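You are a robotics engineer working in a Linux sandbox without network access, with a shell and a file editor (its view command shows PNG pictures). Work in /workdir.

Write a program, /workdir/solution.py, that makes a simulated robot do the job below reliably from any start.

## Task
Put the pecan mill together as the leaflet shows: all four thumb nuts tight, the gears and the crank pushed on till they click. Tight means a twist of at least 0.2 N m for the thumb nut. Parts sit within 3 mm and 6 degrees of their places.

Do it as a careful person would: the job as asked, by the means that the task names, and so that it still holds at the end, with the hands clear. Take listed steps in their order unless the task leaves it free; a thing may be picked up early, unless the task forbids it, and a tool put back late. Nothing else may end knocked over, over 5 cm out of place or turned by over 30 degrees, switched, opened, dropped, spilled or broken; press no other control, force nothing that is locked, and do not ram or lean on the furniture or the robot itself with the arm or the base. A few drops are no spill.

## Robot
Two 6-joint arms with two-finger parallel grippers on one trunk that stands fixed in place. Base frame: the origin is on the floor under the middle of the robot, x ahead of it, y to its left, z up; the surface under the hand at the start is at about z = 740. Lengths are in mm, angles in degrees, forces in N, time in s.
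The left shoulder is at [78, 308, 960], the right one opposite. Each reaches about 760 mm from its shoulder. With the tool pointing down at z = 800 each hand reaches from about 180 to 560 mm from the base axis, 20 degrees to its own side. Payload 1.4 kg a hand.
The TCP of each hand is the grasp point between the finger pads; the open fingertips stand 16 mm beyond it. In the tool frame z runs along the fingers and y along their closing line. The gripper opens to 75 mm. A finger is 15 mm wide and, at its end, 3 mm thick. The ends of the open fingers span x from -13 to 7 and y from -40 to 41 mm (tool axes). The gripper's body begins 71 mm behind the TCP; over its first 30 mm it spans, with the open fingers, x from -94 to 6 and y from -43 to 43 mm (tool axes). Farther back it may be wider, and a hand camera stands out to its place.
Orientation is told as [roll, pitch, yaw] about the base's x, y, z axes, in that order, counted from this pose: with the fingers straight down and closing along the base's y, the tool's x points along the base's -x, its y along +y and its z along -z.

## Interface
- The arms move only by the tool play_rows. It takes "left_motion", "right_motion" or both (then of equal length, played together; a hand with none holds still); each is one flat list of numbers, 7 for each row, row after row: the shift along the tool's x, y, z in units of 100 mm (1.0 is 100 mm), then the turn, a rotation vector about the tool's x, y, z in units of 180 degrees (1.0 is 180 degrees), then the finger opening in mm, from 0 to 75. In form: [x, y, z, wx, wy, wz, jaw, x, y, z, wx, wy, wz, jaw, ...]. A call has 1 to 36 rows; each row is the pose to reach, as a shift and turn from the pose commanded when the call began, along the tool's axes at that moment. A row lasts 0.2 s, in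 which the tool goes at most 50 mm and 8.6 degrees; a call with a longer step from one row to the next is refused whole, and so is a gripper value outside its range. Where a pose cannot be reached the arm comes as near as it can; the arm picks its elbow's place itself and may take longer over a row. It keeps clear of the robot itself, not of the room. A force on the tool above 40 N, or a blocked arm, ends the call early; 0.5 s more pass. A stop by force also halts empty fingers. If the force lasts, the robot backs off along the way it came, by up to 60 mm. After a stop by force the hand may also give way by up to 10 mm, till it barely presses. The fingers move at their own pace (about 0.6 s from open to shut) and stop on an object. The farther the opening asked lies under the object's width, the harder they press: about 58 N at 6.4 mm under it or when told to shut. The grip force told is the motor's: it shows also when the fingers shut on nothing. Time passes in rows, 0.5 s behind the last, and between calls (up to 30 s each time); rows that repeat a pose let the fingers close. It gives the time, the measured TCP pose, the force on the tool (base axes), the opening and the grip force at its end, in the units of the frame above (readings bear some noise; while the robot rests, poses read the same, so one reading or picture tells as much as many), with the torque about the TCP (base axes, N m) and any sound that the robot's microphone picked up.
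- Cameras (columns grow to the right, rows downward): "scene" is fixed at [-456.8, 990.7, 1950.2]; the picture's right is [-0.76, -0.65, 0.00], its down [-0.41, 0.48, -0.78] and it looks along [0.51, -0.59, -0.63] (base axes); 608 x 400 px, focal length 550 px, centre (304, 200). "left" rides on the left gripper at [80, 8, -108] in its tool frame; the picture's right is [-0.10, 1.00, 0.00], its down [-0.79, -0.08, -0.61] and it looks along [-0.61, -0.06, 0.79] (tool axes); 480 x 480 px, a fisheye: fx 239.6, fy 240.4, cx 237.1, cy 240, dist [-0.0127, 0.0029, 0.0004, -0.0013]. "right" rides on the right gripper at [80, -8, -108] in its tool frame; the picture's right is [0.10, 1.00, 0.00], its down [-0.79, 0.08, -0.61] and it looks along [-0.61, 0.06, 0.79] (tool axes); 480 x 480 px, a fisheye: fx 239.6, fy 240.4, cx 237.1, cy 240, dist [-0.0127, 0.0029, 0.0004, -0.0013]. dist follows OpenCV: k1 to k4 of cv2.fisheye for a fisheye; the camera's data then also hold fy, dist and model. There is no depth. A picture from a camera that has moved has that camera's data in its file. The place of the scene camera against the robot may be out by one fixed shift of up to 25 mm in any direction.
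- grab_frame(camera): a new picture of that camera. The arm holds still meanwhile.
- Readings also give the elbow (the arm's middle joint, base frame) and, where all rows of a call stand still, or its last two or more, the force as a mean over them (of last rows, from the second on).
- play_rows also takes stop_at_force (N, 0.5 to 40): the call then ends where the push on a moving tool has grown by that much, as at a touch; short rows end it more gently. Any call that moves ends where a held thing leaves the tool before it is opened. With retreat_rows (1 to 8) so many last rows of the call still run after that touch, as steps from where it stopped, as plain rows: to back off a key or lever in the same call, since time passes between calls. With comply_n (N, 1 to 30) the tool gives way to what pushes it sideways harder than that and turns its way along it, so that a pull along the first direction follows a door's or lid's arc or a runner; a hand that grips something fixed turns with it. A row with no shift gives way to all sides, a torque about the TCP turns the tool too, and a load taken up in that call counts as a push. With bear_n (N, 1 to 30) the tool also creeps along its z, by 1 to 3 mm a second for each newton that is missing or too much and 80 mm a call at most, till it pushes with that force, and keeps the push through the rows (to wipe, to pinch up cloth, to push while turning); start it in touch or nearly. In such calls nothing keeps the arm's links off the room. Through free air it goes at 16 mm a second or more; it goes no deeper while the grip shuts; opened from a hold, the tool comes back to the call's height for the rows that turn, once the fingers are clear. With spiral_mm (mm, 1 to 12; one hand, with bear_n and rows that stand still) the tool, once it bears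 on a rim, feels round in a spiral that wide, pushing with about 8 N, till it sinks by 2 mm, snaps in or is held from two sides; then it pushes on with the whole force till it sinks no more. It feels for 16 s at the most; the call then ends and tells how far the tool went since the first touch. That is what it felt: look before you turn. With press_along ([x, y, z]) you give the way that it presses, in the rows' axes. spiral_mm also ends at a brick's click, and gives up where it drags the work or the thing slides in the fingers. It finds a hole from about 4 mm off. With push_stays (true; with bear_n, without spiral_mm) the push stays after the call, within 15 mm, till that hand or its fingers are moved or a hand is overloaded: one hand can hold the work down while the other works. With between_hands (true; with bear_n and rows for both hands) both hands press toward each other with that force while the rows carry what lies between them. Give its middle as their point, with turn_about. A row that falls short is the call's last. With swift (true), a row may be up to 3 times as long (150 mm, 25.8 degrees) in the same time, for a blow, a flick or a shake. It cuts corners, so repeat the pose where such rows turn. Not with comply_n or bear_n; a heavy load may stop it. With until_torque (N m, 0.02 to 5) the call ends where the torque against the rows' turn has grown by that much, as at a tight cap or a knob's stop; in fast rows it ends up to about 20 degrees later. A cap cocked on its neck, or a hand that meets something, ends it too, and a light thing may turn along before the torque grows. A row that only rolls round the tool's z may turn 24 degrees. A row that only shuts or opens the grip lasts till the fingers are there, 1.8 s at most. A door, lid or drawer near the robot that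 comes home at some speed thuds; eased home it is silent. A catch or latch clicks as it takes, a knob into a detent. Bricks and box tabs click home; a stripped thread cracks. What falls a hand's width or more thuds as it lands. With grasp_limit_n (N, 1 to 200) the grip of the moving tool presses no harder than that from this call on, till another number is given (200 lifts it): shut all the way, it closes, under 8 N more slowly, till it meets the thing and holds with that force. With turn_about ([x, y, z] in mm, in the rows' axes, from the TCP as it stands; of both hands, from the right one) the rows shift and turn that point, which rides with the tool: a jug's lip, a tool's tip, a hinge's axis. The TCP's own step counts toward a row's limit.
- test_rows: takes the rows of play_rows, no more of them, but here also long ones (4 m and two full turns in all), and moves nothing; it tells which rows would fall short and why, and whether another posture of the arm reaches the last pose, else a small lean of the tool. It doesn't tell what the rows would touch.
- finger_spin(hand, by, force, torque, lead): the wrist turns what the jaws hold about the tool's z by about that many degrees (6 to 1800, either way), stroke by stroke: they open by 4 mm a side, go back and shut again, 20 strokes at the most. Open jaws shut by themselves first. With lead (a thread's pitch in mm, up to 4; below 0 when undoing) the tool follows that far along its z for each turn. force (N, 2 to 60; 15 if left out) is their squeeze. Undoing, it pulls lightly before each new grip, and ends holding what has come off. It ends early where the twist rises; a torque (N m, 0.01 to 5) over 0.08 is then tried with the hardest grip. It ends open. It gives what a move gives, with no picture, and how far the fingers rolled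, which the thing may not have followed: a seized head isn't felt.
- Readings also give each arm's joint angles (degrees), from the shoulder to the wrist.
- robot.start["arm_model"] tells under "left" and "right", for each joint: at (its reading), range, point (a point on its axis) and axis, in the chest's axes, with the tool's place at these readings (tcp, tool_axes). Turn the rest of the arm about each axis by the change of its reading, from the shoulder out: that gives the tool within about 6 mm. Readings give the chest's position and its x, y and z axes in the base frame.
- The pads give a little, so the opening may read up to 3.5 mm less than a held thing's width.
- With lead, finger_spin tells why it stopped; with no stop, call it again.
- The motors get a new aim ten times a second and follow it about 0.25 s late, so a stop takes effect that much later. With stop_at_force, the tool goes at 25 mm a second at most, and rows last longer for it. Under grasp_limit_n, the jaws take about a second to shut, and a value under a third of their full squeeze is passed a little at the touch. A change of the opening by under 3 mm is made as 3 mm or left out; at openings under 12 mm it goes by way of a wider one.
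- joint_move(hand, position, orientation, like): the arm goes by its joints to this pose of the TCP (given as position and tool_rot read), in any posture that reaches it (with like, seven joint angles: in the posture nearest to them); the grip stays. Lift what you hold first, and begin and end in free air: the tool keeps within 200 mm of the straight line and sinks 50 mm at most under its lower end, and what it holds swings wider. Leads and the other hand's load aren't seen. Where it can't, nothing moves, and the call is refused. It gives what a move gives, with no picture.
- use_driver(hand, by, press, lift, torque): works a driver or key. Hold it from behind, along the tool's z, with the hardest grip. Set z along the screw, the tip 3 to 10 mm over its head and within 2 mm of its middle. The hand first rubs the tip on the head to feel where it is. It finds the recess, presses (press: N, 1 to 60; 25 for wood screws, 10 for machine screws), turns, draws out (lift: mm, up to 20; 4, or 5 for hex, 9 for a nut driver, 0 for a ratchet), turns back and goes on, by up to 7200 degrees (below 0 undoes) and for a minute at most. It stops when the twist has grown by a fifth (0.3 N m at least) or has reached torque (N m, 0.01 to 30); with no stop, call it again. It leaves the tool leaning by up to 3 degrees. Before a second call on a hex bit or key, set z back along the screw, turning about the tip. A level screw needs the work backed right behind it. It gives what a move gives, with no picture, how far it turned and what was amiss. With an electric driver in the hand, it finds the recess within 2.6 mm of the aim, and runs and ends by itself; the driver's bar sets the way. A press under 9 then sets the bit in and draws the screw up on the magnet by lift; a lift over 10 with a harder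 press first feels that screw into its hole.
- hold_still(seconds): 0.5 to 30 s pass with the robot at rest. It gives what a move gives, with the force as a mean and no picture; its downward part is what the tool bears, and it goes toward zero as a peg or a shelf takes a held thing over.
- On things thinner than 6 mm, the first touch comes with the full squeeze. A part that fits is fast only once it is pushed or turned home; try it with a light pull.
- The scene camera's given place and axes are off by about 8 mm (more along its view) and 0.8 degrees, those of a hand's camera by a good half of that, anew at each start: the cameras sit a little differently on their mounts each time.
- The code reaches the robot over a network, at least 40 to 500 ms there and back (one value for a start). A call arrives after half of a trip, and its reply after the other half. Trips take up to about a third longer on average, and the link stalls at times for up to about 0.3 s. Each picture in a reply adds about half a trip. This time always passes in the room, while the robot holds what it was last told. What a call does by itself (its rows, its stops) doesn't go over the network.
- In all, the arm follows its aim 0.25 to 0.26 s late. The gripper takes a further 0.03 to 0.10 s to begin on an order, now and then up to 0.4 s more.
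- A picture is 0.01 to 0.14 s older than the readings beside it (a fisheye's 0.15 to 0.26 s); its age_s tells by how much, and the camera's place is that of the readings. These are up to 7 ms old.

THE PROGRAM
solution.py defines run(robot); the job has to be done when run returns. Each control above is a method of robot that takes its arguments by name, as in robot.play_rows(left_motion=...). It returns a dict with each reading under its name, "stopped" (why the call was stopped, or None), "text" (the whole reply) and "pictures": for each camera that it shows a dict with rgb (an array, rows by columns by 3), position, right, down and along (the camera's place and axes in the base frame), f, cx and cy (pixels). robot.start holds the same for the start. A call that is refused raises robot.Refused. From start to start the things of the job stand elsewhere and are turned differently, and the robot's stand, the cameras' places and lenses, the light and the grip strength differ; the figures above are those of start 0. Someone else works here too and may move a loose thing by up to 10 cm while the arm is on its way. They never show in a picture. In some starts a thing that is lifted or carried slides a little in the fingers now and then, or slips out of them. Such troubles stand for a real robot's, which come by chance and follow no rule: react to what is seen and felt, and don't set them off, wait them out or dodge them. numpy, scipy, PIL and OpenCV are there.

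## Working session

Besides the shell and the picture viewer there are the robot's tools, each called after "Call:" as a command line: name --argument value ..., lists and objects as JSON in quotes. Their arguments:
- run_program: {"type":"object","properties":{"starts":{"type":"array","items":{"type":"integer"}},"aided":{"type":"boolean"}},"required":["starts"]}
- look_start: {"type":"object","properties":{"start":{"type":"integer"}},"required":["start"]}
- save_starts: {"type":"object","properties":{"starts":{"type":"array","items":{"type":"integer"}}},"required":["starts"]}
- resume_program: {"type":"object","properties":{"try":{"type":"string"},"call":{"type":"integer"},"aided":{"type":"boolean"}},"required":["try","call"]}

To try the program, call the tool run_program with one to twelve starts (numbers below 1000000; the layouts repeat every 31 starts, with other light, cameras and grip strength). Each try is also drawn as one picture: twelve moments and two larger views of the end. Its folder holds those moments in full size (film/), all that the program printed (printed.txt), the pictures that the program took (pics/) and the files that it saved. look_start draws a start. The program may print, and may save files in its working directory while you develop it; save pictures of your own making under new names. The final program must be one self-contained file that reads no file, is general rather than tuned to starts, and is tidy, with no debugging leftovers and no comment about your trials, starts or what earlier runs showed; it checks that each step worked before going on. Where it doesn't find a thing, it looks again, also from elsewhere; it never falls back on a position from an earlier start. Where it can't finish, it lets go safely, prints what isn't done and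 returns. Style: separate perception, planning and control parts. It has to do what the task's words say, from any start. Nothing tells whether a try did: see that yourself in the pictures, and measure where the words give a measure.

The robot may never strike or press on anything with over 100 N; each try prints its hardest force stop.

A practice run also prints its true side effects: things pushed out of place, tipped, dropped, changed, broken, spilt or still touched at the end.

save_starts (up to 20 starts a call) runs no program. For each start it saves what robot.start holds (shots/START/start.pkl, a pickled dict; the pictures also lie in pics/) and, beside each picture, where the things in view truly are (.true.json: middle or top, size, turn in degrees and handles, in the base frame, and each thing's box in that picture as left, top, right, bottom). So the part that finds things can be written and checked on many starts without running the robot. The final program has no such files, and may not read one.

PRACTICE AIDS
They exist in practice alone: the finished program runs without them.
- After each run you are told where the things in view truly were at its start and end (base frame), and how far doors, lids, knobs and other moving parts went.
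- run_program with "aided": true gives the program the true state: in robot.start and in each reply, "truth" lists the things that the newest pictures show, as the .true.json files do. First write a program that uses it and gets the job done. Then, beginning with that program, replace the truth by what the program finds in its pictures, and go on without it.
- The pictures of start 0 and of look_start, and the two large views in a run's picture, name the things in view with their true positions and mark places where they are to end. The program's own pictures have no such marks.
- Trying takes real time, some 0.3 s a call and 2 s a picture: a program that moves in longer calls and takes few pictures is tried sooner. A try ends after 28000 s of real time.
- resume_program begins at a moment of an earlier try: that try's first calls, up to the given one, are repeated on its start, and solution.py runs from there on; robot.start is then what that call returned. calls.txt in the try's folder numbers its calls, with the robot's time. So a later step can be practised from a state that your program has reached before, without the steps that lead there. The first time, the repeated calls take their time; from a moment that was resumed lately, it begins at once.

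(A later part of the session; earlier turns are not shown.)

Call:
run_program --starts '[107,108,109,110,111,112,113,114,115,116,117,118]' --aided true

```text
start 107: the program ran to its end; ended at 383 s after 145 calls; force stops 5, the hardest at 54 N; side effects: none; picture: runs/038_start107/film.png
truly, at the start (base frame, mm): mill frame middle [389.0, -102.0, 824.0], turned 0.0 degrees; catch box middle [314.0, 87.0, 762.0], turned 137.0 degrees; white bearing middle [275.0, 386.0, 752.0], turned 41.0 degrees; blue bearing middle [543.0, 308.0, 757.0], turned -108.0 degrees; white bearing middle [571.0, -7.0, 752.0], turned -96.0 degrees; blue bearing middle [450.0, 133.0, 757.0], turned -105.0 degrees; black roller middle [575.0, 202.0, 769.0], turned -85.0 degrees; silver roller middle [572.0, 134.0, 769.0], turned -85.0 degrees; hopper middle [523.0, -287.0, 770.0], turned -80.0 degrees; finger guard middle [395.0, -318.0, 762.0], turned 74.0 degrees; hopper lid middle [454.0, -546.0, 758.0], turned 24.0 degrees; black gear middle [251.0, -162.0, 750.0], turned 6.0 degrees; brass gear middle [261.0, -291.0, 750.0], turned 62.0 degrees; crank middle [386.0, -412.0, 751.0], turned -19.0 degrees; thumb nut middle [545.0, -101.0, 748.0], turned 103.0 degrees; thumb nut middle [331.0, -264.0, 748.0], turned -176.0 degrees
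truly, at the end (base frame, mm): mill frame middle [383.0, -106.0, 824.0], turned -44.0 degrees; catch box middle [331.0, 101.0, 762.0], turned 34.0 degrees; blue bearing middle [543.0, 308.0, 757.0], turned -108.0 degrees; white bearing middle [571.0, -7.0, 752.0], turned -96.0 degrees; blue bearing middle [450.0, 133.0, 757.0], turned -105.0 degrees; black roller middle [575.0, 202.0, 769.0], turned -85.0 degrees; silver roller middle [572.0, 134.0, 769.0], turned -85.0 degrees; hopper middle [523.0, -287.0, 770.0], turned -80.0 degrees; finger guard middle [395.0, -318.0, 762.0], turned 74.0 degrees; hopper lid middle [454.0, -546.0, 758.0], turned 24.0 degrees; black gear middle [303.0, -328.0, 750.0], turned -38.0 degrees; brass gear middle [261.0, -291.0, 750.0], turned 62.0 degrees; crank middle [386.0, -412.0, 751.0], turned -19.0 degrees; thumb nut middle [545.0, -101.0, 748.0], turned 103.0 degrees; thumb nut middle [331.0, -264.0, 748.0], turned -176.0 degrees; thumb nut middle [249.0, -45.0, 748.0], turned -72.0 degrees
Giving up: the right arm stopped: stopped in row 6 (right hand): the force on the tool passed its limit at 50 N (the readings are from after the stop); the comm

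start 108: the program ran to its end; ended at 952 s after 406 calls; force stops 0; side effects: mill drive gear on the floor; picture: runs/038_start108/film.png
truly, at the start (base frame, mm): mill frame middle [571.0, 47.0, 824.0], turned -88.0 degrees; catch box middle [379.0, 138.0, 762.0], turned 150.0 degrees; white bearing middle [661.0, 400.0, 752.0], turned 119.0 degrees; blue bearing middle [349.0, 358.0, 757.0], turned -123.0 degrees; white bearing middle [422.0, 430.0, 752.0], turned 11.0 degrees; blue bearing middle [466.0, 170.0, 757.0], turned -88.0 degrees; black roller middle [639.0, 283.0, 769.0], turned -97.0 degrees; silver roller middle [622.0, 217.0, 769.0], turned -97.0 degrees; hopper middle [567.0, -250.0, 770.0], turned -100.0 degrees; finger guard middle [359.0, -3.0, 762.0], turned 53.0 degrees; hopper lid middle [535.0, -476.0, 758.0], turned 73.0 degrees; black gear middle [446.0, -46.0, 750.0], turned -42.0 degrees; brass gear middle [329.0, -111.0, 750.0], turned 28.0 degrees; crank middle [432.0, -310.0, 751.0], turned -97.0 degrees; thumb nut middle [684.0, 10.0, 748.0], turned 3.0 degrees; thumb nut middle [722.0, -41.0, 748.0], turned 72.0 degrees
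truly, at the end (base frame, mm): mill frame middle [442.0, -59.0, 824.0], turned -13.0 degrees; catch box middle [379.0, 138.0, 762.0], turned 150.0 degrees; white bearing middle [661.0, 400.0, 752.0], turned 119.0 degrees; blue bearing middle [349.0, 358.0, 757.0], turned -123.0 degrees; white bearing middle [422.0, 430.0, 752.0], turned 11.0 degrees; blue bearing middle [509.0, 202.0, 757.0], turned -39.0 degrees; black roller middle [639.0, 283.0, 769.0], turned -97.0 degrees; silver roller middle [622.0, 217.0, 769.0], turned -97.0 degrees; hopper middle [581.0, -342.0, 770.0], turned -19.0 degrees; finger guard middle [695.0, -207.0, 762.0], turned -77.0 degrees; hopper lid middle [535.0, -476.0, 758.0], turned 73.0 degrees; black gear middle [353.0, 232.0, 750.0], turned -73.0 degrees; brass gear middle [483.0, -586.0, 14.0], turned -121.0 degrees; crank middle [432.0, -310.0, 751.0], turned -97.0 degrees; thumb nut middle [684.0, 10.0, 748.0], turned 3.0 degrees; thumb nut middle [722.0, -41.0, 748.0], turned 72.0 degrees
Giving up: the fingers have missed the mill. Not done: standing the frame within reach; putting the catch box in; sliding the catch box home; putting the white

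start 109: the program ran to its end; ended at 2520 s after 925 calls; force stops 1, the hardest at 40 N; side effects: mill idle gear is still touched; picture: runs/038_start109/film.png
truly, at the start (base frame, mm): mill frame middle [526.0, 61.0, 824.0], turned 100.0 degrees; catch box middle [348.0, 85.0, 762.0], turned 144.0 degrees; white bearing middle [483.0, 258.0, 752.0], turned -107.0 degrees; blue bearing middle [586.0, 445.0, 757.0], turned -5.0 degrees; white bearing middle [377.0, 212.0, 752.0], turned -94.0 degrees; blue bearing middle [589.0, 412.0, 757.0], turned -176.0 degrees; black roller middle [675.0, 311.0, 769.0], turned -69.0 degrees; silver roller middle [691.0, 244.0, 769.0], turned -69.0 degrees; hopper middle [532.0, -191.0, 770.0], turned -100.0 degrees; finger guard middle [423.0, -349.0, 762.0], turned 125.0 degrees; hopper lid middle [544.0, -462.0, 758.0], turned 24.0 degrees; black gear middle [410.0, -117.0, 750.0], turned -175.0 degrees; brass gear middle [336.0, -58.0, 750.0], turned 95.0 degrees; crank middle [310.0, -176.0, 751.0], turned 29.0 degrees; thumb nut middle [406.0, -59.0, 748.0], turned 175.0 degrees; thumb nut middle [540.0, -363.0, 748.0], turned 104.0 degrees
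truly, at the end (base frame, mm): mill frame middle [484.0, 73.0, 824.0], turned -73.0 degrees; catch box middle [466.0, 68.0, 770.0], turned -73.0 degrees; white bearing middle [446.0, 61.0, 842.0], turned -73.0 degrees; blue bearing middle [447.0, 61.0, 872.0], turned 107.0 degrees; black roller middle [476.0, 91.0, 854.0], turned -73.0 degrees; silver roller middle [479.0, 50.0, 854.0], turned -73.0 degrees; hopper middle [489.0, 75.0, 920.0], turned -73.0 degrees; finger guard middle [423.0, -349.0, 762.0], turned 125.0 degrees; hopper lid middle [544.0, -462.0, 758.0], turned 24.0 degrees; black gear middle [421.0, 74.0, 854.0], turned 107.0 degrees; brass gear middle [336.0, -58.0, 750.0], turned 95.0 degrees; crank middle [310.0, -176.0, 751.0], turned 29.0 degrees; thumb nut middle [510.0, 158.0, 903.0], turned 155.0 degrees; thumb nut middle [552.0, 16.0, 903.0], turned 171.0 degrees; thumb nut middle [425.0, 132.0, 903.0], turned -11.0 degrees; thumb nut middle [468.0, -9.0, 903.0], turned 72.0 degrees
Giving up: the right hand finds no way. Not done: putting the black gear in; putting the brass gear in; putting the crank in; putting the finger guard in; putti
The hands are not clear: the right hand finds no way.

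start 110: the program ran to its end; ended at 1578 s after 642 calls; force stops 0; side effects: mill nut1 is still touched; picture: runs/038_start110/film.png
truly, at the start (base frame, mm): mill frame middle [420.0, 161.0, 824.0], turned -93.0 degrees; catch box middle [612.0, 241.0, 762.0], turned 166.0 degrees; white bearing middle [459.0, 569.0, 752.0], turned -4.0 degrees; blue bearing middle [477.0, 291.0, 757.0], turned 3.0 degrees; white bearing middle [597.0, 484.0, 752.0], turned -172.0 degrees; blue bearing middle [273.0, 299.0, 757.0], turned 14.0 degrees; black roller middle [521.0, 415.0, 769.0], turned -90.0 degrees; silver roller middle [513.0, 347.0, 769.0], turned -90.0 degrees; hopper middle [509.0, -72.0, 770.0], turned -91.0 degrees; finger guard middle [326.0, -14.0, 762.0], turned -72.0 degrees; hopper lid middle [521.0, -356.0, 758.0], turned -61.0 degrees; black gear middle [246.0, 28.0, 750.0], turned 97.0 degrees; brass gear middle [252.0, 225.0, 750.0], turned 127.0 degrees; crank middle [246.0, -238.0, 751.0], turned -29.0 degrees; thumb nut middle [324.0, -177.0, 748.0], turned -180.0 degrees; thumb nut middle [314.0, -309.0, 748.0], turned -87.0 degrees
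truly, at the end (base frame, mm): mill frame middle [379.0, 144.0, 824.0], turned -178.0 degrees; catch box middle [378.0, 162.0, 770.0], turned -178.0 degrees; blue bearing middle [378.0, 184.0, 872.0], turned -179.0 degrees; white bearing middle [377.0, 184.0, 842.0], turned -178.0 degrees; black roller middle [399.0, 149.0, 854.0], turned -177.0 degrees; silver roller middle [359.0, 156.0, 854.0], turned -178.0 degrees; hopper middle [379.0, 139.0, 920.0], turned 2.0 degrees; hopper lid middle [521.0, -356.0, 758.0], turned -61.0 degrees; brass gear middle [252.0, 225.0, 750.0], turned 127.0 degrees; crank middle [246.0, -238.0, 751.0], turned -29.0 degrees; thumb nut middle [454.0, 97.0, 903.0], turned -149.0 degrees; thumb nut middle [452.0, 186.0, 931.0], turned -95.0 degrees; thumb nut middle [306.0, 93.0, 903.0], turned 7.0 degrees; thumb nut middle [569.0, -199.0, 748.0], turned -78.0 degrees; roller rest middle [528.0, 381.0, 756.0], turned -90.0 degrees; bearing rack middle [355.0, 465.0, 747.0], turned -90.0 degrees
Giving up: the thumb nut has slid in the fingers. Not done: putting the thumb nut in; tightening the thumb nut; putting the thumb nut in; tightening the thumb n
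DEVSTOP

start 111: the program ran to its end; ended at 702 s after 273 calls; force stops 0; side effects: none; picture: runs/038_start111/film.png
truly, at the start (base frame, mm): mill frame middle [438.0, 116.0, 824.0], turned -88.0 degrees; catch box middle [331.0, 307.0, 762.0], turned -83.0 degrees; white bearing middle [226.0, 378.0, 752.0], turned 118.0 degrees; blue bearing middle [296.0, 177.0, 757.0], turned -135.0 degrees; white bearing middle [296.0, 530.0, 752.0], turned -22.0 degrees; blue bearing middle [632.0, 212.0, 757.0], turned -54.0 degrees; black roller middle [562.0, 398.0, 769.0], turned -100.0 degrees; silver roller middle [541.0, 333.0, 769.0], turned -100.0 degrees; hopper middle [534.0, -148.0, 770.0], turned -97.0 degrees; finger guard middle [352.0, -166.0, 762.0], turned 104.0 degrees; hopper lid middle [438.0, -335.0, 758.0], turned -3.0 degrees; black gear middle [377.0, -242.0, 750.0], turned -119.0 degrees; brass gear middle [415.0, -74.0, 750.0], turned 34.0 degrees; crank middle [305.0, -340.0, 751.0], turned -68.0 degrees; thumb nut middle [235.0, -9.0, 748.0], turned 24.0 degrees; thumb nut middle [310.0, 105.0, 748.0], turned -70.0 degrees
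truly, at the end (base frame, mm): mill frame middle [486.0, 91.0, 824.0], turned -92.0 degrees; white bearing middle [447.0, 93.0, 842.0], turned 88.0 degrees; blue bearing middle [296.0, 177.0, 757.0], turned -135.0 degrees; blue bearing middle [632.0, 212.0, 757.0], turned -54.0 degrees; black roller middle [484.0, 111.0, 854.0], turned -93.0 degrees; silver roller middle [541.0, 333.0, 769.0], turned -100.0 degrees; hopper middle [534.0, -148.0, 770.0], turned -97.0 degrees; finger guard middle [352.0, -166.0, 762.0], turned 104.0 degrees; hopper lid middle [438.0, -335.0, 758.0], turned -3.0 degrees; black gear middle [377.0, -242.0, 750.0], turned -119.0 degrees; brass gear middle [415.0, -74.0, 750.0], turned 34.0 degrees; crank middle [305.0, -340.0, 751.0], turned -68.0 degrees; thumb nut middle [235.0, -9.0, 748.0], turned 24.0 degrees; thumb nut middle [581.0, -277.0, 748.0], turned 1.0 degrees; thumb nut middle [277.0, 52.0, 748.0], turned 54.0 degrees; tasting dish middle [310.0, -535.0, 749.0], turned -90.0 degrees
Giving up: no hand can bring the silver roller to its place. Not done: putting the silver roller in; putting the blue bearing in; putting the blue bearing in; p

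start 112: the program ran to its end; ended at 570 s after 257 calls; force stops 0; side effects: none; picture: runs/038_start112/film.png
truly, at the start (base frame, mm): mill frame middle [539.0, 117.0, 824.0], turned -92.0 degrees; catch box middle [473.0, 297.0, 762.0], turned 0.0 degrees; white bearing middle [600.0, 489.0, 752.0], turned 115.0 degrees; blue bearing middle [471.0, 581.0, 757.0], turned 137.0 degrees; white bearing middle [347.0, 133.0, 752.0], turned 146.0 degrees; blue bearing middle [725.0, 467.0, 757.0], turned -37.0 degrees; black roller middle [689.0, 339.0, 769.0], turned -85.0 degrees; silver roller middle [687.0, 271.0, 769.0], turned -85.0 degrees; hopper middle [589.0, -111.0, 770.0], turned -97.0 degrees; finger guard middle [498.0, -379.0, 762.0], turned 142.0 degrees; hopper lid middle [638.0, -282.0, 758.0], turned -113.0 degrees; black gear middle [387.0, -376.0, 750.0], turned -106.0 degrees; brass gear middle [412.0, -294.0, 750.0], turned 136.0 degrees; crank middle [385.0, -16.0, 751.0], turned 29.0 degrees; thumb nut middle [405.0, 194.0, 748.0], turned 178.0 degrees; thumb nut middle [378.0, -117.0, 748.0], turned -9.0 degrees
truly, at the end (base frame, mm): mill frame middle [487.0, -64.0, 824.0], turned -87.0 degrees; catch box middle [469.0, -64.0, 770.0], turned -87.0 degrees; white bearing middle [600.0, 489.0, 752.0], turned 115.0 degrees; blue bearing middle [471.0, 581.0, 757.0], turned 137.0 degrees; white bearing middle [373.0, -71.0, 752.0], turned -118.0 degrees; blue bearing middle [725.0, 467.0, 757.0], turned -37.0 degrees; black roller middle [689.0, 339.0, 769.0], turned -85.0 degrees; silver roller middle [687.0, 271.0, 769.0], turned -85.0 degrees; hopper middle [633.0, -410.0, 770.0], turned 163.0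 degrees; finger guard middle [498.0, -379.0, 762.0], turned 142.0 degrees; hopper lid middle [638.0, -282.0, 758.0], turned -113.0 degrees; black gear middle [387.0, -376.0, 750.0], turned -106.0 degrees; brass gear middle [412.0, -294.0, 750.0], turned 136.0 degrees; crank middle [349.0, 67.0, 751.0], turned 29.0 degrees; thumb nut middle [405.0, 194.0, 748.0], turned 178.0 degrees; thumb nut middle [374.0, -164.0, 748.0], turned 174.0 degrees
Giving up: no hand can bring the white bearing to its place. Not done: putting the white bearing in; putting the white bearing in; putting the black roller in;

start 113: the program ran to its end; ended at 333 s after 121 calls; force stops 0; side effects: mill bin is still touched; picture: runs/038_start113/film.png
truly, at the start (base frame, mm): mill frame middle [420.0, 42.0, 824.0], turned -83.0 degrees; catch box middle [260.0, 185.0, 762.0], turned 28.0 degrees; white bearing middle [269.0, 34.0, 752.0], turned -130.0 degrees; blue bearing middle [264.0, 399.0, 757.0], turned -31.0 degrees; white bearing middle [349.0, 217.0, 752.0], turned -88.0 degrees; blue bearing middle [371.0, 407.0, 757.0], turned -51.0 degrees; black roller middle [592.0, 256.0, 769.0], turned -81.0 degrees; silver roller middle [594.0, 188.0, 769.0], turned -81.0 degrees; hopper middle [518.0, -221.0, 770.0], turned -100.0 degrees; finger guard middle [262.0, -486.0, 762.0], turned -163.0 degrees; hopper lid middle [462.0, -488.0, 758.0], turned -70.0 degrees; black gear middle [377.0, -173.0, 750.0], turned -148.0 degrees; brass gear middle [251.0, -323.0, 750.0], turned 143.0 degrees; crank middle [269.0, -398.0, 751.0], turned -125.0 degrees; thumb nut middle [582.0, 7.0, 748.0], turned -17.0 degrees; thumb nut middle [313.0, -152.0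, 748.0], turned 150.0 degrees
truly, at the end (base frame, mm): mill frame middle [412.0, -2.0, 824.0], turned -60.0 degrees; catch box middle [297.0, -56.0, 788.0], turned -61.0 degrees; white bearing middle [269.0, 34.0, 752.0], turned -130.0 degrees; blue bearing middle [264.0, 399.0, 757.0], turned -31.0 degrees; white bearing middle [349.0, 217.0, 752.0], turned -88.0 degrees; blue bearing middle [371.0, 407.0, 757.0], turned -51.0 degrees; black roller middle [592.0, 256.0, 769.0], turned -81.0 degrees; silver roller middle [594.0, 188.0, 769.0], turned -81.0 degrees; hopper middle [518.0, -221.0, 770.0], turned -100.0 degrees; finger guard middle [262.0, -486.0, 762.0], turned -163.0 degrees; hopper lid middle [462.0, -488.0, 758.0], turned -70.0 degrees; black gear middle [377.0, -173.0, 750.0], turned -148.0 degrees; brass gear middle [251.0, -323.0, 750.0], turned 143.0 degrees; crank middle [269.0, -398.0, 751.0], turned -125.0 degrees; thumb nut middle [582.0, 7.0, 748.0], turned -17.0 degrees; thumb nut middle [313.0, -152.0, 748.0], turned 150.0 degrees
Giving up: the catch box cannot be taken anew. Not done: putting the catch box in; sliding the catch box home; putting the white bearing in; putting the white b
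The hands are not clear: there is no room for the catch box.

start 114: the program ran to its end; ended at 2231 s after 749 calls; force stops 0; side effects: none; picture: runs/038_start114/film.png
truly, at the start (base frame, mm): mill frame middle [320.0, 100.0, 824.0], turned 2.0 degrees; catch box middle [292.0, 299.0, 762.0], turned 97.0 degrees; white bearing middle [420.0, 275.0, 752.0], turned -107.0 degrees; blue bearing middle [591.0, 150.0, 757.0], turned -24.0 degrees; white bearing middle [443.0, 518.0, 752.0], turned 75.0 degrees; blue bearing middle [573.0, 464.0, 757.0], turned -32.0 degrees; black roller middle [554.0, 365.0, 769.0], turned -88.0 degrees; silver roller middle [548.0, 297.0, 769.0], turned -88.0 degrees; hopper middle [498.0, -100.0, 770.0], turned -74.0 degrees; finger guard middle [272.0, -324.0, 762.0], turned -147.0 degrees; hopper lid middle [369.0, -361.0, 758.0], turned -176.0 degrees; black gear middle [329.0, -95.0, 750.0], turned 156.0 degrees; brass gear middle [322.0, -188.0, 750.0], turned 37.0 degrees; crank middle [507.0, -359.0, 751.0], turned -23.0 degrees; thumb nut middle [563.0, -262.0, 748.0], turned -52.0 degrees; thumb nut middle [265.0, -23.0, 748.0], turned 36.0 degrees
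truly, at the end (base frame, mm): mill frame middle [366.0, 125.0, 824.0], turned -14.0 degrees; catch box middle [361.0, 107.0, 770.0], turned -14.0 degrees; white bearing middle [356.0, 86.0, 842.0], turned -14.0 degrees; blue bearing middle [378.0, 172.0, 872.0], turned -15.0 degrees; white bearing middle [379.0, 173.0, 842.0], turned -14.0 degrees; blue bearing middle [356.0, 86.0, 872.0], turned -14.0 degrees; black roller middle [345.0, 125.0, 854.0], turned -15.0 degrees; silver roller middle [382.0, 109.0, 854.0], turned -15.0 degrees; hopper middle [367.0, 130.0, 920.0], turned -14.0 degrees; finger guard middle [272.0, -324.0, 762.0], turned -147.0 degrees; hopper lid middle [369.0, -361.0, 758.0], turned -176.0 degrees; black gear middle [329.0, -95.0, 750.0], turned 156.0 degrees; brass gear middle [322.0, -188.0, 750.0], turned 37.0 degrees; crank middle [507.0, -359.0, 751.0], turned -23.0 degrees; thumb nut middle [429.0, 205.0, 752.0], turned -175.0 degrees; thumb nut middle [306.0, 190.0, 903.0], turned 18.0 degrees
Giving up: the thumb nut does not come tight. Not done: tightening the thumb nut; putting the thumb nut in; tightening the thumb nut; putting the thumb nut in;

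start 115: the program ran to its end; ended at 2100 s after 802 calls; force stops 0; side effects: none; picture: runs/038_start115/film.png
truly, at the start (base frame, mm): mill frame middle [481.0, 148.0, 824.0], turned 5.0 degrees; catch box middle [494.0, 323.0, 762.0], turned -110.0 degrees; white bearing middle [511.0, 600.0, 752.0], turned -137.0 degrees; blue bearing middle [759.0, 515.0, 757.0], turned 87.0 degrees; white bearing middle [409.0, 407.0, 752.0], turned -171.0 degrees; blue bearing middle [396.0, 503.0, 757.0], turned -119.0 degrees; black roller middle [718.0, 382.0, 769.0], turned -106.0 degrees; silver roller middle [691.0, 319.0, 769.0], turned -106.0 degrees; hopper middle [688.0, -7.0, 770.0], turned -91.0 degrees; finger guard middle [455.0, -112.0, 762.0], turned -166.0 degrees; hopper lid middle [555.0, -192.0, 758.0], turned -77.0 degrees; black gear middle [445.0, -216.0, 750.0], turned 108.0 degrees; brass gear middle [535.0, -320.0, 750.0], turned -85.0 degrees; crank middle [463.0, -12.0, 751.0], turned 105.0 degrees; thumb nut middle [654.0, -179.0, 748.0], turned -154.0 degrees; thumb nut middle [746.0, -153.0, 748.0], turned 62.0 degrees
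truly, at the end (base frame, mm): mill frame middle [483.0, 126.0, 824.0], turned -86.0 degrees; catch box middle [465.0, 123.0, 770.0], turned -86.0 degrees; blue bearing middle [443.0, 123.0, 872.0], turned -86.0 degrees; white bearing middle [532.0, 129.0, 842.0], turned 94.0 degrees; black roller middle [478.0, 146.0, 854.0], turned -87.0 degrees; silver roller middle [470.0, 105.0, 854.0], turned 93.0 degrees; hopper middle [489.0, 125.0, 920.0], turned -86.0 degrees; finger guard middle [455.0, -112.0, 762.0], turned -166.0 degrees; hopper lid middle [555.0, -192.0, 758.0], turned -77.0 degrees; black gear middle [445.0, -216.0, 750.0], turned 108.0 degrees; brass gear middle [535.0, -320.0, 750.0], turned -85.0 degrees; crank middle [409.0, -44.0, 751.0], turned 126.0 degrees; thumb nut middle [537.0, 56.0, 903.0], turned -127.0 degrees; thumb nut middle [746.0, -153.0, 748.0], turned 62.0 degrees; thumb nut middle [526.0, 203.0, 903.0], turned 30.0 degrees; thumb nut middle [438.0, 197.0, 903.0], turned -50.0 degrees
Giving up: no hand can bring the thumb nut to its place. Not done: putting the thumb nut in; tightening the thumb nut; putting the black gear in; putting the br

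start 116: the program ran to its end; ended at 3605 s after 1195 calls; force stops 0; side effects: none; picture: runs/038_start116/film.png
truly, at the start (base frame, mm): mill frame middle [447.0, 0.0, 824.0], turned -99.0 degrees; catch box middle [292.0, 204.0, 762.0], turned -96.0 degrees; white bearing middle [314.0, 454.0, 752.0], turned 170.0 degrees; blue bearing middle [249.0, 55.0, 757.0], turned 110.0 degrees; white bearing middle [602.0, 320.0, 752.0], turned 106.0 degrees; blue bearing middle [482.0, 263.0, 757.0], turned -73.0 degrees; black roller middle [671.0, 129.0, 769.0], turned -125.0 degrees; silver roller middle [625.0, 79.0, 769.0], turned -125.0 degrees; hopper middle [476.0, -264.0, 770.0], turned 96.0 degrees; finger guard middle [289.0, -383.0, 762.0], turned -2.0 degrees; hopper lid middle [554.0, -475.0, 758.0], turned -145.0 degrees; black gear middle [393.0, 187.0, 750.0], turned -14.0 degrees; brass gear middle [355.0, -255.0, 750.0], turned 65.0 degrees; crank middle [277.0, -86.0, 751.0], turned 54.0 degrees; thumb nut middle [593.0, -96.0, 748.0], turned -47.0 degrees; thumb nut middle [333.0, -194.0, 748.0], turned 74.0 degrees
truly, at the end (base frame, mm): mill frame middle [466.0, -46.0, 824.0], turned -104.0 degrees; catch box middle [449.0, -41.0, 770.0], turned -104.0 degrees; white bearing middle [429.0, -37.0, 842.0], turned -105.0 degrees; blue bearing middle [429.0, -36.0, 872.0], turned -104.0 degrees; black roller middle [467.0, -25.0, 854.0], turned 76.0 degrees; silver roller middle [451.0, -63.0, 854.0], turned 76.0 degrees; hopper middle [472.0, -48.0, 920.0], turned 76.0 degrees; finger guard middle [289.0, -383.0, 762.0], turned -2.0 degrees; hopper lid middle [554.0, -475.0, 758.0], turned -145.0 degrees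; black gear middle [393.0, 187.0, 750.0], turned -14.0 degrees; brass gear middle [355.0, -255.0, 750.0], turned 65.0 degrees; crank middle [277.0, -86.0, 751.0], turned 54.0 degrees; thumb nut middle [447.0, 36.0, 903.0], turned -157.0 degrees; thumb nut middle [408.0, -424.0, 752.0], turned -98.0 degrees; thumb nut middle [532.0, 14.0, 903.0], turned 119.0 degrees; thumb nut middle [496.0, -129.0, 903.0], turned 115.0 degrees
DEVSTOP

start 117: the program ran to its end; ended at 279 s after 73 calls; force stops 0; side effects: mill bin is still touched; picture: runs/038_start117/film.png
truly, at the start (base frame, mm): mill frame middle [572.0, 85.0, 824.0], turned -7.0 degrees; catch box middle [366.0, 182.0, 762.0], turned 134.0 degrees; white bearing middle [527.0, 256.0, 752.0], turned 162.0 degrees; blue bearing middle [544.0, 326.0, 757.0], turned -6.0 degrees; white bearing middle [390.0, 305.0, 752.0], turned 72.0 degrees; blue bearing middle [620.0, 210.0, 757.0], turned -155.0 degrees; black roller middle [700.0, 360.0, 769.0], turned -95.0 degrees; silver roller middle [686.0, 293.0, 769.0], turned -95.0 degrees; hopper middle [600.0, -105.0, 770.0], turned -90.0 degrees; finger guard middle [483.0, -161.0, 762.0], turned -157.0 degrees; hopper lid middle [611.0, -310.0, 758.0], turned 166.0 degrees; black gear middle [381.0, -171.0, 750.0], turned 133.0 degrees; brass gear middle [429.0, -319.0, 750.0], turned -10.0 degrees; crank middle [466.0, -88.0, 751.0], turned 56.0 degrees; thumb nut middle [428.0, 63.0, 748.0], turned 101.0 degrees; thumb nut middle [470.0, -248.0, 748.0], turned -32.0 degrees
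truly, at the end (base frame, mm): mill frame middle [572.0, 85.0, 824.0], turned -7.0 degrees; catch box middle [368.0, 183.0, 771.0], turned 134.0 degrees; white bearing middle [527.0, 256.0, 752.0], turned 162.0 degrees; blue bearing middle [544.0, 326.0, 757.0], turned -6.0 degrees; white bearing middle [390.0, 305.0, 752.0], turned 72.0 degrees; blue bearing middle [620.0, 210.0, 757.0], turned -155.0 degrees; black roller middle [700.0, 360.0, 769.0], turned -95.0 degrees; silver roller middle [686.0, 293.0, 769.0], turned -95.0 degrees; hopper middle [600.0, -105.0, 770.0], turned -90.0 degrees; finger guard middle [483.0, -161.0, 762.0], turned -157.0 degrees; hopper lid middle [611.0, -310.0, 758.0], turned 166.0 degrees; black gear middle [381.0, -171.0, 750.0], turned 133.0 degrees; brass gear middle [429.0, -319.0, 750.0], turned -10.0 degrees; crank middle [466.0, -88.0, 751.0], turned 56.0 degrees; thumb nut middle [428.0, 63.0, 748.0], turned 101.0 degrees; thumb nut middle [470.0, -248.0, 748.0], turned -32.0 degrees
Giving up: there is no room for the catch box. Not done: standing the frame within reach; putting the catch box in; sliding the catch box home; putting the whit
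The hands are not clear: there is no room for the catch box.

start 118: the program ran to its end; ended at 3300 s after 1246 calls; force stops 0; side effects: mill crank is still touched; picture: runs/038_start118/film.png
truly, at the start (base frame, mm): mill frame middle [433.0, 32.0, 824.0], turned -75.0 degrees; catch box middle [409.0, 216.0, 762.0], turned -101.0 degrees; white bearing middle [276.0, 40.0, 752.0], turned 97.0 degrees; blue bearing middle [369.0, 494.0, 757.0], turned -87.0 degrees; white bearing middle [432.0, 453.0, 752.0], turned -161.0 degrees; blue bearing middle [281.0, 307.0, 757.0], turned 82.0 degrees; black roller middle [571.0, 315.0, 769.0], turned -90.0 degrees; silver roller middle [562.0, 247.0, 769.0], turned -90.0 degrees; hopper middle [636.0, 102.0, 770.0], turned 115.0 degrees; finger guard middle [299.0, -330.0, 762.0], turned -14.0 degrees; hopper lid middle [488.0, -309.0, 758.0], turned 150.0 degrees; black gear middle [645.0, -90.0, 750.0], turned 133.0 degrees; brass gear middle [501.0, -130.0, 750.0], turned -145.0 degrees; crank middle [364.0, -213.0, 751.0], turned -8.0 degrees; thumb nut middle [435.0, -159.0, 748.0], turned -109.0 degrees; thumb nut middle [468.0, -465.0, 748.0], turned -109.0 degrees
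truly, at the end (base frame, mm): mill frame middle [431.0, 7.0, 824.0], turned -56.0 degrees; catch box middle [416.0, -3.0, 770.0], turned -57.0 degrees; blue bearing middle [398.0, -15.0, 872.0], turned -56.0 degrees; black roller middle [418.0, 22.0, 854.0], turned -55.0 degrees; silver roller middle [433.0, -16.0, 854.0], turned -55.0 degrees; hopper middle [435.0, 9.0, 920.0], turned 123.0 degrees; finger guard middle [299.0, -330.0, 762.0], turned -14.0 degrees; hopper lid middle [488.0, -309.0, 758.0], turned 150.0 degrees; black gear middle [371.0, -10.0, 854.0], turned -55.0 degrees; brass gear middle [393.0, -44.0, 854.0], turned -55.0 degrees; crank middle [459.0, -55.0, 1039.0], turned 64.0 degrees; thumb nut middle [431.0, 96.0, 903.0], turned -137.0 degrees; thumb nut middle [512.0, -27.0, 903.0], turned -95.0 degrees; thumb nut middle [439.0, -76.0, 903.0], turned -155.0 degrees; thumb nut middle [357.0, 47.0, 903.0], turned -164.0 degrees
DEVSTOP
```

```bash
cd /workdir; for s in 107 108 109 110 111 112 113 114 115 116 117 118; do echo == $s $(grep STEP runs/038_start$s/log.txt | tail -1); grep -E "TROUBLE|CRASH|STOP " runs/038_start$s/log.txt | cut -c1-150 | sed 's/the fingers/fingers/; s/TROUBLE //' | awk '{k=$0; sub(/^ *[0-9]+ /,"",k); if(k!=p) print; p=k}' | head -12; done
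```

```text
== 107 279 STEP 2 putting the catch box in calls 115 cpu 35
  140   STOP right at [12.8 -59.0 148.9 44.4 69.8 -25.3] rows [40.1 -30.7 136.0 42.9 92.7 -96.9] [10.0 -61.4 150.2 45.5 67.2 -19.7] [right hand out of
  333   STOP right at [21.2 2.9 135.5 12.5 85.5 70.4] rows [30.1 -6.2 133.6 19.8 91.3 73.8] [19.5 9.3 141.1 31.5 100.3 66.4] [stops so far: 1 stopped 
  333 the right arm stopped: stopped in row 20 (right hand): the arm was blocked; the commanded pose is now the measured one @put_in>insert>go
  343   STOP right at [21.8 -3.2 129.1 22.3 103.9 65.8] rows [23.1 0.4 130.3 26.6 106.0 68.0] [19.5 9.3 141.1 31.5 99.4 66.4] [stops so far: 2, the ha
  343 the right arm stopped: stopped in row 5 (right hand): the force on the tool passed its limit at 54 N (the readings are from after the st
  344   STOP right at [20.6 -3.3 129.5 21.6 101.7 65.4] rows [21.2 -0.7 131.3 23.6 102.8 66.6] [19.5 9.3 141.1 31.5 99.4 67.3] [stops so far: 3, the h
  344 the right arm stopped: stopped in row 6 (right hand): the force on the tool passed its limit at 53 N (the readings are from after the st
  346   STOP right at [19.8 -3.5 130.0 20.9 100.3 65.1] rows [20.3 -0.8 131.6 23.0 101.0 66.2] [19.5 9.3 141.1 31.5 99.4 67.3] [stops so far: 4, the h
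  346 the right arm stopped: stopped in row 6 (right hand): the force on the tool passed its limit at 53 N (the readings are from after the st
  348   STOP right at [19.6 -3.6 130.2 20.6 99.9 64.9] rows [19.8 -0.9 132.0 22.5 100.2 65.9] [19.8 9.3 141.1 31.5 99.4 67.3] [stops so far: 5, the ha
  348 the right arm stopped: stopped in row 6 (right hand): the force on the tool passed its limit at 51 N (the readings are from after the st
  349   STOP right at [19.6 -3.8 130.5 20.2 99.7 65.0] rows [19.6 -1.0 132.2 22.1 99.8 65.8] [20.0 9.3 141.1 31.5 99.9 67.3] [stops so far: 6, the har
== 108 324 STEP 1 standing the frame within reach calls 121 cpu 40
  305   STOP right at [-15.8 64.2 36.0 38.9 95.5 -16.8] rows [-17.6 37.8 89.9 -1.6 92.4 5.3] [-15.5 64.2 33.9 39.5 95.8 -17.1] [stops so far: 1 stoppe
  393 fingers have missed the brass gear @stand_mill>move_aside>take>close_in
  454 the brass gear is not where it was @stand_mill>move_aside>take>close_in
  793 fingers have missed the hopper @stand_mill>move_aside>take>close_in
  942 fingers have missed the mill @stand_mill>drag>grasp_mill
== 109 2375 STEP 19 putting the black gear in calls 859 cpu 69
 1759 the thumb nut is not where it was @put_in>fetch>take>close_in
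 2446   STOP right at [55.6 31.7 118.3 -31.2 125.4 14.5] rows [52.7 30.8 114.9 -42.1 128.1 14.4] [52.2 30.6 114.4 -44.1 128.6 14.4] [right hand out of
 2459 the right arm stopped: out of reach @put_in>press_home>lean>play
 2505   STOP right at [57.4 35.5 123.9 -50.3 128.2 7.5] rows [53.0 33.7 120.0 -61.1 128.4 8.1] [52.5 33.5 119.5 -62.6 128.7 8.1] [stops so far: 1, the
 2510   STOP left at [23.3 12.1 113.6 7.8 60.1 -38.8] rows [26.3 17.7 114.9 31.3 53.7 -36.8] [23.6 13.7 110.1 12.9 59.5 -40.1] [stops so far: 2, the h
 2510 the left arm stopped: stopped in row 10 (left hand): the arm was blocked; the commanded pose is now the measured one @put_in>press_home>
 2520 the right hand finds no way @put_in>insert>go
 2520 the right hand finds no way @clear_away>set_aside>lay_down>go
== 110 1391 STEP 15 putting the thumb nut in calls 570 cpu 58
  115   STOP left at [44.2 -56.9 150.1 28.2 109.2 15.9] rows [-9.1 -43.0 143.8 35.6 58.8 -34.5] [41.5 -53.6 151.4 35.8 106.0 13.9] [left hand out of r
  562 the blue bearing lies a little elsewhere @put_in>fetch>take>close_in
  575   STOP left at [1.0 10.5 112.8 10.1 90.7 4.6] rows [1.1 22.9 113.3 9.9 90.8 4.8] [37.1 10.2 104.8 41.2 107.1 36.2] [stopped in row 7 (left hand)
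  575 the left arm stopped: stopped in row 7 (left hand): the held thing left the tool; the commanded pose is now the measured one @put_in>ins
  623 the blue bearing has slid in fingers @put_in>insert>take_aim
 1416 the thumb nut has slid in fingers @put_in>insert>take_aim
 1567 there is no room for the thumb nut @clear_away>set_aside
 1578 DEVSTOP troubles
== 111 669 STEP 7 putting the silver roller in calls 263 cpu 45
  675 the silver roller lies a little elsewhere @put_in>fetch>take>close_in
  682 no hand can bring the silver roller to its place @put_in>fetch
== 112 462 STEP 4 putting the white bearing in calls 220 cpu 42
  509 the right arm is too short @put_in>insert>arrive>glide>follow>straining
  532   STOP right at [34.2 20.1 124.1 4.4 74.5 -23.9] rows [31.7 18.6 125.6 6.4 79.9 -24.5] [34.7 20.5 123.8 3.7 74.0 -23.5] [right hand out of reach
  532 the right arm stopped: out of reach @put_in>fetch>regrasp>lay_down>go>travel>follow>play
  547 no hand can bring the white bearing to its place @put_in>fetch
== 113 226 STEP 2 putting the catch box in calls 84 cpu 33
  238 the catch box is not where it was @put_in>fetch>take>close_in
  333 the catch box has slid in fingers @put_in>insert>take_aim
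  333 the catch box cannot be taken anew @put_in>fetch>regrasp
  333 there is no room for the catch box @clear_away>set_aside
== 114 1142 STEP 14 tightening the thumb nut calls 471 cpu 55
  111   STOP left at [25.4 -66.0 148.2 52.8 78.8 -30.1] rows [47.1 -38.0 139.2 47.5 96.3 -90.9] [19.9 -74.2 151.3 54.9 74.4 -12.7] [left hand out of r
 1074 the thumb nut is not where it was @put_in>fetch>take>close_in
 1461 the thumb nut does not come tight @screw_down
== 115 2072 STEP 17 putting the thumb nut in calls 793 cpu 80
  537   STOP left at [22.1 32.3 85.4 54.1 71.3 -58.7] rows [22.2 32.8 86.0 53.5 71.9 -58.3] [22.2 33.1 86.7 52.6 71.9 -58.3] [left hand out of reach, 
  568   STOP left at [22.3 32.2 85.1 54.5 71.5 -58.4] rows [22.3 32.9 85.5 54.1 71.2 -59.3] [22.3 33.2 86.4 52.9 71.2 -59.3] [left hand out of reach, 
  605   STOP left at [22.2 34.4 87.8 50.1 71.3 -58.9] rows [22.4 34.6 88.2 49.6 71.2 -58.4] [22.4 34.7 88.4 49.3 71.2 -58.4] [left hand out of reach, 
  621 the white bearing does not go in @put_in>insert
  847 fingers have missed the silver roller @put_in>fetch>regrasp>hand_over>close_in
 2072 no hand can bring the thumb nut to its place @put_in>fetch
== 116 2433 STEP 17 putting the thumb nut in calls 826 cpu 74
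  582 the black roller lies a little elsewhere @put_in>fetch>take>close_in
 1319 the thumb nut is not where it was @screw_down>confirm
 2716 the thumb nut is not to be found @put_in>fetch
 3605 DEVSTOP time
== 117 165 STEP 1 standing the frame within reach calls 51 cpu 22
  202 the catch box is not where it was @stand_mill>move_aside>take>close_in
  278 there is no room for the catch box @stand_mill>move_aside>set_aside
  278 there is no room for the catch box @stand_mill>set_aside
  278 there is no room for the catch box @clear_away>set_aside
== 118 3127 STEP 21 putting the crank in calls 1158 cpu 133
  756 fingers have missed the black roller @put_in>fetch>regrasp>hand_over>close_in
 1473 the thumb nut is not where it was @put_in>fetch>take>close_in
 1641 the thumb nut lies a little elsewhere @put_in>fetch>take>close_in
 2208   STOP right at [54.3 51.0 45.3 81.2 86.7 -51.2] rows [53.3 51.0 44.8 82.2 88.6 -50.6] [53.3 51.7 44.8 82.6 87.7 -50.6] [stopped in row 21 (righ
 2488   STOP right at [23.3 37.1 69.8 71.4 89.7 91.5] rows [24.1 33.3 75.3 68.9 88.0 107.6] [24.5 33.3 75.3 68.9 88.0 107.6] [stopped in row 24 (right
 2845 the brass gear has slid in fingers @put_in>insert>take_aim
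 2859 the brass gear has slid in fingers @put_in>fetch>regrasp>lay_down
 3013 the brass gear has slid in fingers @put_in>insert>take_aim
 3273 the crank is not where it was @put_in>fetch>regrasp>hand_over>close_in
 3300 DEVSTOP troubles
```

```bash
cd /workdir; grep -v -E "  (drag|in|mill) " runs/038_start107/log.txt | cut -c1-190 | sed -n '2,22p'; echo; grep -v -E "  (drag|in|mill) " runs/038_start108/log.txt | cut -c1-250 | head -42; sed -n 1,62p src/40_arms.py
```

```text
  140   STOP right at [12.8 -59.0 148.9 44.4 69.8 -25.3] rows [40.1 -30.7 136.0 42.9 92.7 -96.9] [10.0 -61.4 150.2 45.5 67.2 -19.7] [right hand out of reach, approached as far as the arm can
  144 stock [404.7 -94.7] 1 lacking [] [[-0.6 -0.0 -1.8 -1.9 0.8 1.3 0.2 1.3 1.5 -0.6 -0.9 -0.1 -0.0 0.1] [0.0 -0.9 -1.8 -3.7 -1.6 -4.8 0.2 1.7 1.0 0.2 -0.9 -0.0 -0.1 -0.1]]
  144 STEP 1 standing the frame within reach calls 51 cpu 22
  144 shove [400.0 -100.0] -45 6 [black gear thumb nut]
  144 take black gear [265.0 -163.0 740.0] -1 cost 1.4 jaw 34 z [-0.3 0.4 -0.9]
  178   see black gear 1.12 [6.0 2.1 2.5 0.3 -0.2 -1.9]
  180   see black gear 1.13 [1.5 0.6 1.1 0.1 -0.1 -0.5]
  184   shut [-0.6 -1.1 0.7 0.1 -0.0 0.2] w 18.3
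  186   held 0.58  [0.3 0.2 -1.4 0.0 1.6 -0.2] w 18.3
  186 lay black gear [328.0 -336.0 740.0]
  190   held 0.56  [0.1 0.3 -1.8 0.4 2.7 0.7] w 18.3
  194   down [-1.0 -2.2 2.1 -0.7 0.5 0.1]
  200 take thumb nut [426.0 -237.0 740.0] -1 cost 1.6 jaw 40 z [0.2 0.4 -0.9]
  210   see thumb nut 1.22 [2.7 0.1 1.9 0.1 -0.1 -0.0]
  212   see thumb nut 1.16 [1.2 -0.9 0.8 -0.0 -0.0 -0.0]
  216   shut [1.1 0.4 0.2 -0.1 0.3 -0.0] w 24.1
  218   held 0.77  [-0.8 0.2 -0.6 0.3 0.8 -0.3] w 24.1
  218 lay thumb nut [448.0 24.0 740.0]
  229   held 0.72  [0.5 0.1 -2.5 -0.2 1.3 0.0] w 24.1
  233   down [-1.7 0.4 3.4 -0.0 0.1 0.5]
  239 drag -1 6 6 6 to [400.0 -100.0] -45

    0 STEP 0 finding the parts calls 0 cpu 2
  134 stock [565.8 40.5] -89 lacking [thumb nut] [[1.8 -0.6 -1.0 1.9 2.8 -1.6 0.2 1.1 1.8 -0.4 -0.4 0.1 -0.2 0.1] [-1.5 -0.7 -0.7 4.8 -0.3 2.5 0.3 1.3 2.0 -0.1 -0.4 -0.2 -0.3 0.0]]
  207 search 0 36 [[thumb nut [673.0 -0.0 740.0] 1.05]] doubtful [709.0 -54.0 740.0]
  256 search 1 45 [] doubtful []
  291 search 2 51 [] doubtful []
  305   STOP right at [-15.8 64.2 36.0 38.9 95.5 -16.8] rows [-17.6 37.8 89.9 -1.6 92.4 5.3] [-15.5 64.2 33.9 39.5 95.8 -17.1] [stops so far: 1 stopped in row 9 (right hand): the arm was blocked; the commanded pose is now the measured one]
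  324 search 3 56 [] doubtful []
  324 STEP 1 standing the frame within reach calls 121 cpu 40
  324 shove [400.0 -75.0] 0 21 [blue bearing brass gear black gear hopper finger guard thumb nut]
  324 take blue bearing [458.0 167.0 739.0] 1 cost 1.0 jaw 24 z [0.0 -0.6 -0.8]
  346   see blue bearing 1.47 [-4.6 -0.4 0.7 -0.2 0.5 0.2]
  348   see blue bearing 1.39 [1.2 -0.6 1.2 -0.1 -0.3 0.0]
  352   shut [3.6 3.6 0.3 -0.3 0.1 -0.4] w 9.1
  354   held 0.84  [0.4 0.6 -0.1 0.9 0.6 -0.4] w 9.1
  354 lay blue bearing [496.0 192.0 740.0]
  364   held 0.84  [0.4 0.2 0.4 0.4 1.3 0.2] w 9.0
  368   down [2.3 5.1 0.8 0.3 -0.3 0.4]
  374 take brass gear [313.0 -113.0 740.0] -1 cost 1.3 jaw 34 z [-0.2 0.0 -1.0]
  382   see brass gear 0.97 [-3.0 1.4 -0.8 -0.0 0.5 -0.0]
  385   see brass gear 0.96 [0.3 0.4 2.1 -0.2 -0.3 -0.9]
  388   shut [-10.0 -2.9 -3.4 0.3 -1.8 -0.1] w 0.0
  393 TROUBLE the fingers have missed the brass gear @stand_mill>move_aside>take>close_in
  395 shove [400.0 -75.0] 0 21 [brass gear black gear hopper finger guard thumb nut]
  395 take brass gear [310.0 -111.0 741.0] -1 cost 1.6 jaw 34 z [-0.5 0.1 -0.9]
  406   see brass gear 0.9 [-5.5 -3.9 -1.0 -0.0 0.1 -0.0]
  409   see brass gear 0.96 [-0.1 1.7 3.0 0.2 -0.1 0.8]
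  412   shut [-8.0 -0.6 -3.3 0.1 -1.8 0.2] w 0.0
  417 TROUBLE the fingers have missed the brass gear @stand_mill>move_aside>take>close_in
  419 shove [400.0 -75.0] 0 21 [brass gear black gear hopper finger guard thumb nut]
  419 take brass gear [305.0 -113.0 743.0] -1 cost 2.5 jaw 34 z [-0.3 -0.1 -0.9]
  430   see brass gear 0.93 [-8.6 1.0 0.5 -0.1 0.1 -2.3]
  432   see brass gear 0.95 [-1.4 0.3 0.5 0.2 -0.0 -1.7]
  436   shut [-8.5 -3.5 -1.6 0.7 -1.8 0.3] w 0.0
  440 TROUBLE the fingers have missed the brass gear @stand_mill>move_aside>take>close_in
  442 shove [400.0 -75.0] 0 21 [brass gear black gear hopper finger guard thumb nut]
  442 take brass gear [295.0 -111.0 744.0] -1 cost 4.6 jaw 41.2 z [-0.4 0.1 -0.9]
  454   see brass gear 0.08 [1.8 -7.7 -0.1 -0.1 0.0 0.3]
  454 TROUBLE the brass gear is not where it was @stand_mill>move_aside>take>close_in
  480 search 0 3 [] doubtful []
  533 search 1 9 [] doubtful []
  610 search 2 25 [[thumb nut [710.0 -50.0 740.0] 1.01]] doubtful [411.0 685.0 740.0]
  655 search 3 34 [] doubtful []
# ---------------------------------------------------------------- the arms: kinematics and calibration

SIDES = {"left": 1, "right": -1}
OPEN = 75.0
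LIMITS = np.array([[-148, 173], [-88, 118], [2, 175], [-88, 88], [2, 178], [-118, 118]], float)
UPPER_ARM, FOREARM, FOREARM_BEND, WRIST, TOOL_OUT, TOOL_ASIDE = 264.0, 252.24, np.radians(13.76), 74.0, 166.0, 44.0


def arm_base(side):
    return np.array([60.0, 300.0 * side, 960.0])


def chain(side, joints):
    """For joint angles: the places of shoulder, elbow, wrist bend and wrist centre, and the tool's pose."""
    swing_, shoulder, elbow, bend, wave, roll = np.moveaxis(np.radians(joints), -1, 0)[..., None]
    out = np.cos(swing_) * X - side * np.sin(swing_) * Y

    def lean(angle):
        return out * np.sin(angle) + Z * np.cos(angle)

    pitch = shoulder + elbow + bend
    links = np.cumsum([arm_base(side) + 20 * out, UPPER_ARM * lean(shoulder),
                       FOREARM * lean(shoulder + elbow - FOREARM_BEND), WRIST * lean(pitch)], axis=0)
    z = lean(pitch) * np.sin(wave) - side * np.cross(Z, out) * np.cos(wave)
    x = lean(pitch + np.pi / 2)
    x = x * np.cos(roll) - side * np.cross(z, x) * np.sin(roll)
    tool = np.zeros(x.shape[:-1] + (4, 4))
    tool[..., :3, :] = np.stack([x, np.cross(z, x), z, links[3] + TOOL_OUT * z + TOOL_ASIDE * x], axis=-1)
    tool[..., 3, 3] = 1
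    return np.moveaxis(links, 0, -2), tool


def solve(side, tool):
    """Joint angles for tool poses; not a number where the arm is too short."""
    x, z = tool[..., :3, 0], tool[..., :3, 2]
    wrist = tool[..., :3, 3] - TOOL_OUT * z - TOOL_ASIDE * x - arm_base(side)
    out = unit(wrist * (1, 1, 0))
    pitch = np.arctan2(np.sum(z * out, -1), z[..., 2]) % (2 * np.pi)
    wave = np.arccos(np.clip(-side * np.sum(z * np.cross(Z, out), -1), -1, 1))
    u, v = np.sum(wrist * out, -1) - 20 - WRIST * np.sin(pitch), wrist[..., 2] - WRIST * np.cos(pitch)
    cosine = (u * u + v * v - UPPER_ARM ** 2 - FOREARM ** 2) / (2 * UPPER_ARM * FOREARM)
    fold = np.arccos(np.where(abs(cosine) <= 1, cosine, np.nan))
    shoulder = np.arctan2(u, v) - np.arctan2(FOREARM * np.sin(fold), UPPER_ARM + FOREARM * np.cos(fold))
    elbow = fold + FOREARM_BEND
    x0 = out * np.cos(pitch)[..., None] - Z * np.sin(pitch)[..., None]
    roll = np.arctan2(np.sum(np.cross(x0, x) * z, -1), np.sum(x0 * x, -1))
    swing_ = np.arctan2(-side * out[..., 1], out[..., 0])
    return np.degrees(np.stack([swing_, shoulder, elbow, pitch - shoulder - elbow, wave, -side * roll], axis=-1))


def leeway(joints):
    """Degrees left to the nearest joint limit or to the stretched elbow."""
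    room = np.minimum(joints - LIMITS[:, 0], LIMITS[:, 1] - joints)
    room[..., 2] = np.minimum(room[..., 2], (joints[..., 2] - 18) / 2)
    return np.nan_to_num(room.min(axis=-1), nan=-99.0)


def jacobian(side, joints):
    """Shift (m) and turn (rad) of the tool, in base axes, for each radian of each joint."""
    tools = chain(side, joints + np.vstack([np.zeros(6), 0.01 * np.eye(6)]))[1]
    turns = Rotation.from_matrix(tools[1:, :3, :3] @ tools[0, :3, :3].T).as_rotvec()
    return np.c_[(tools[1:, :3, 3] - tools[0, :3, 3]) / 1000, turns].T / np.radians(0.01)
```

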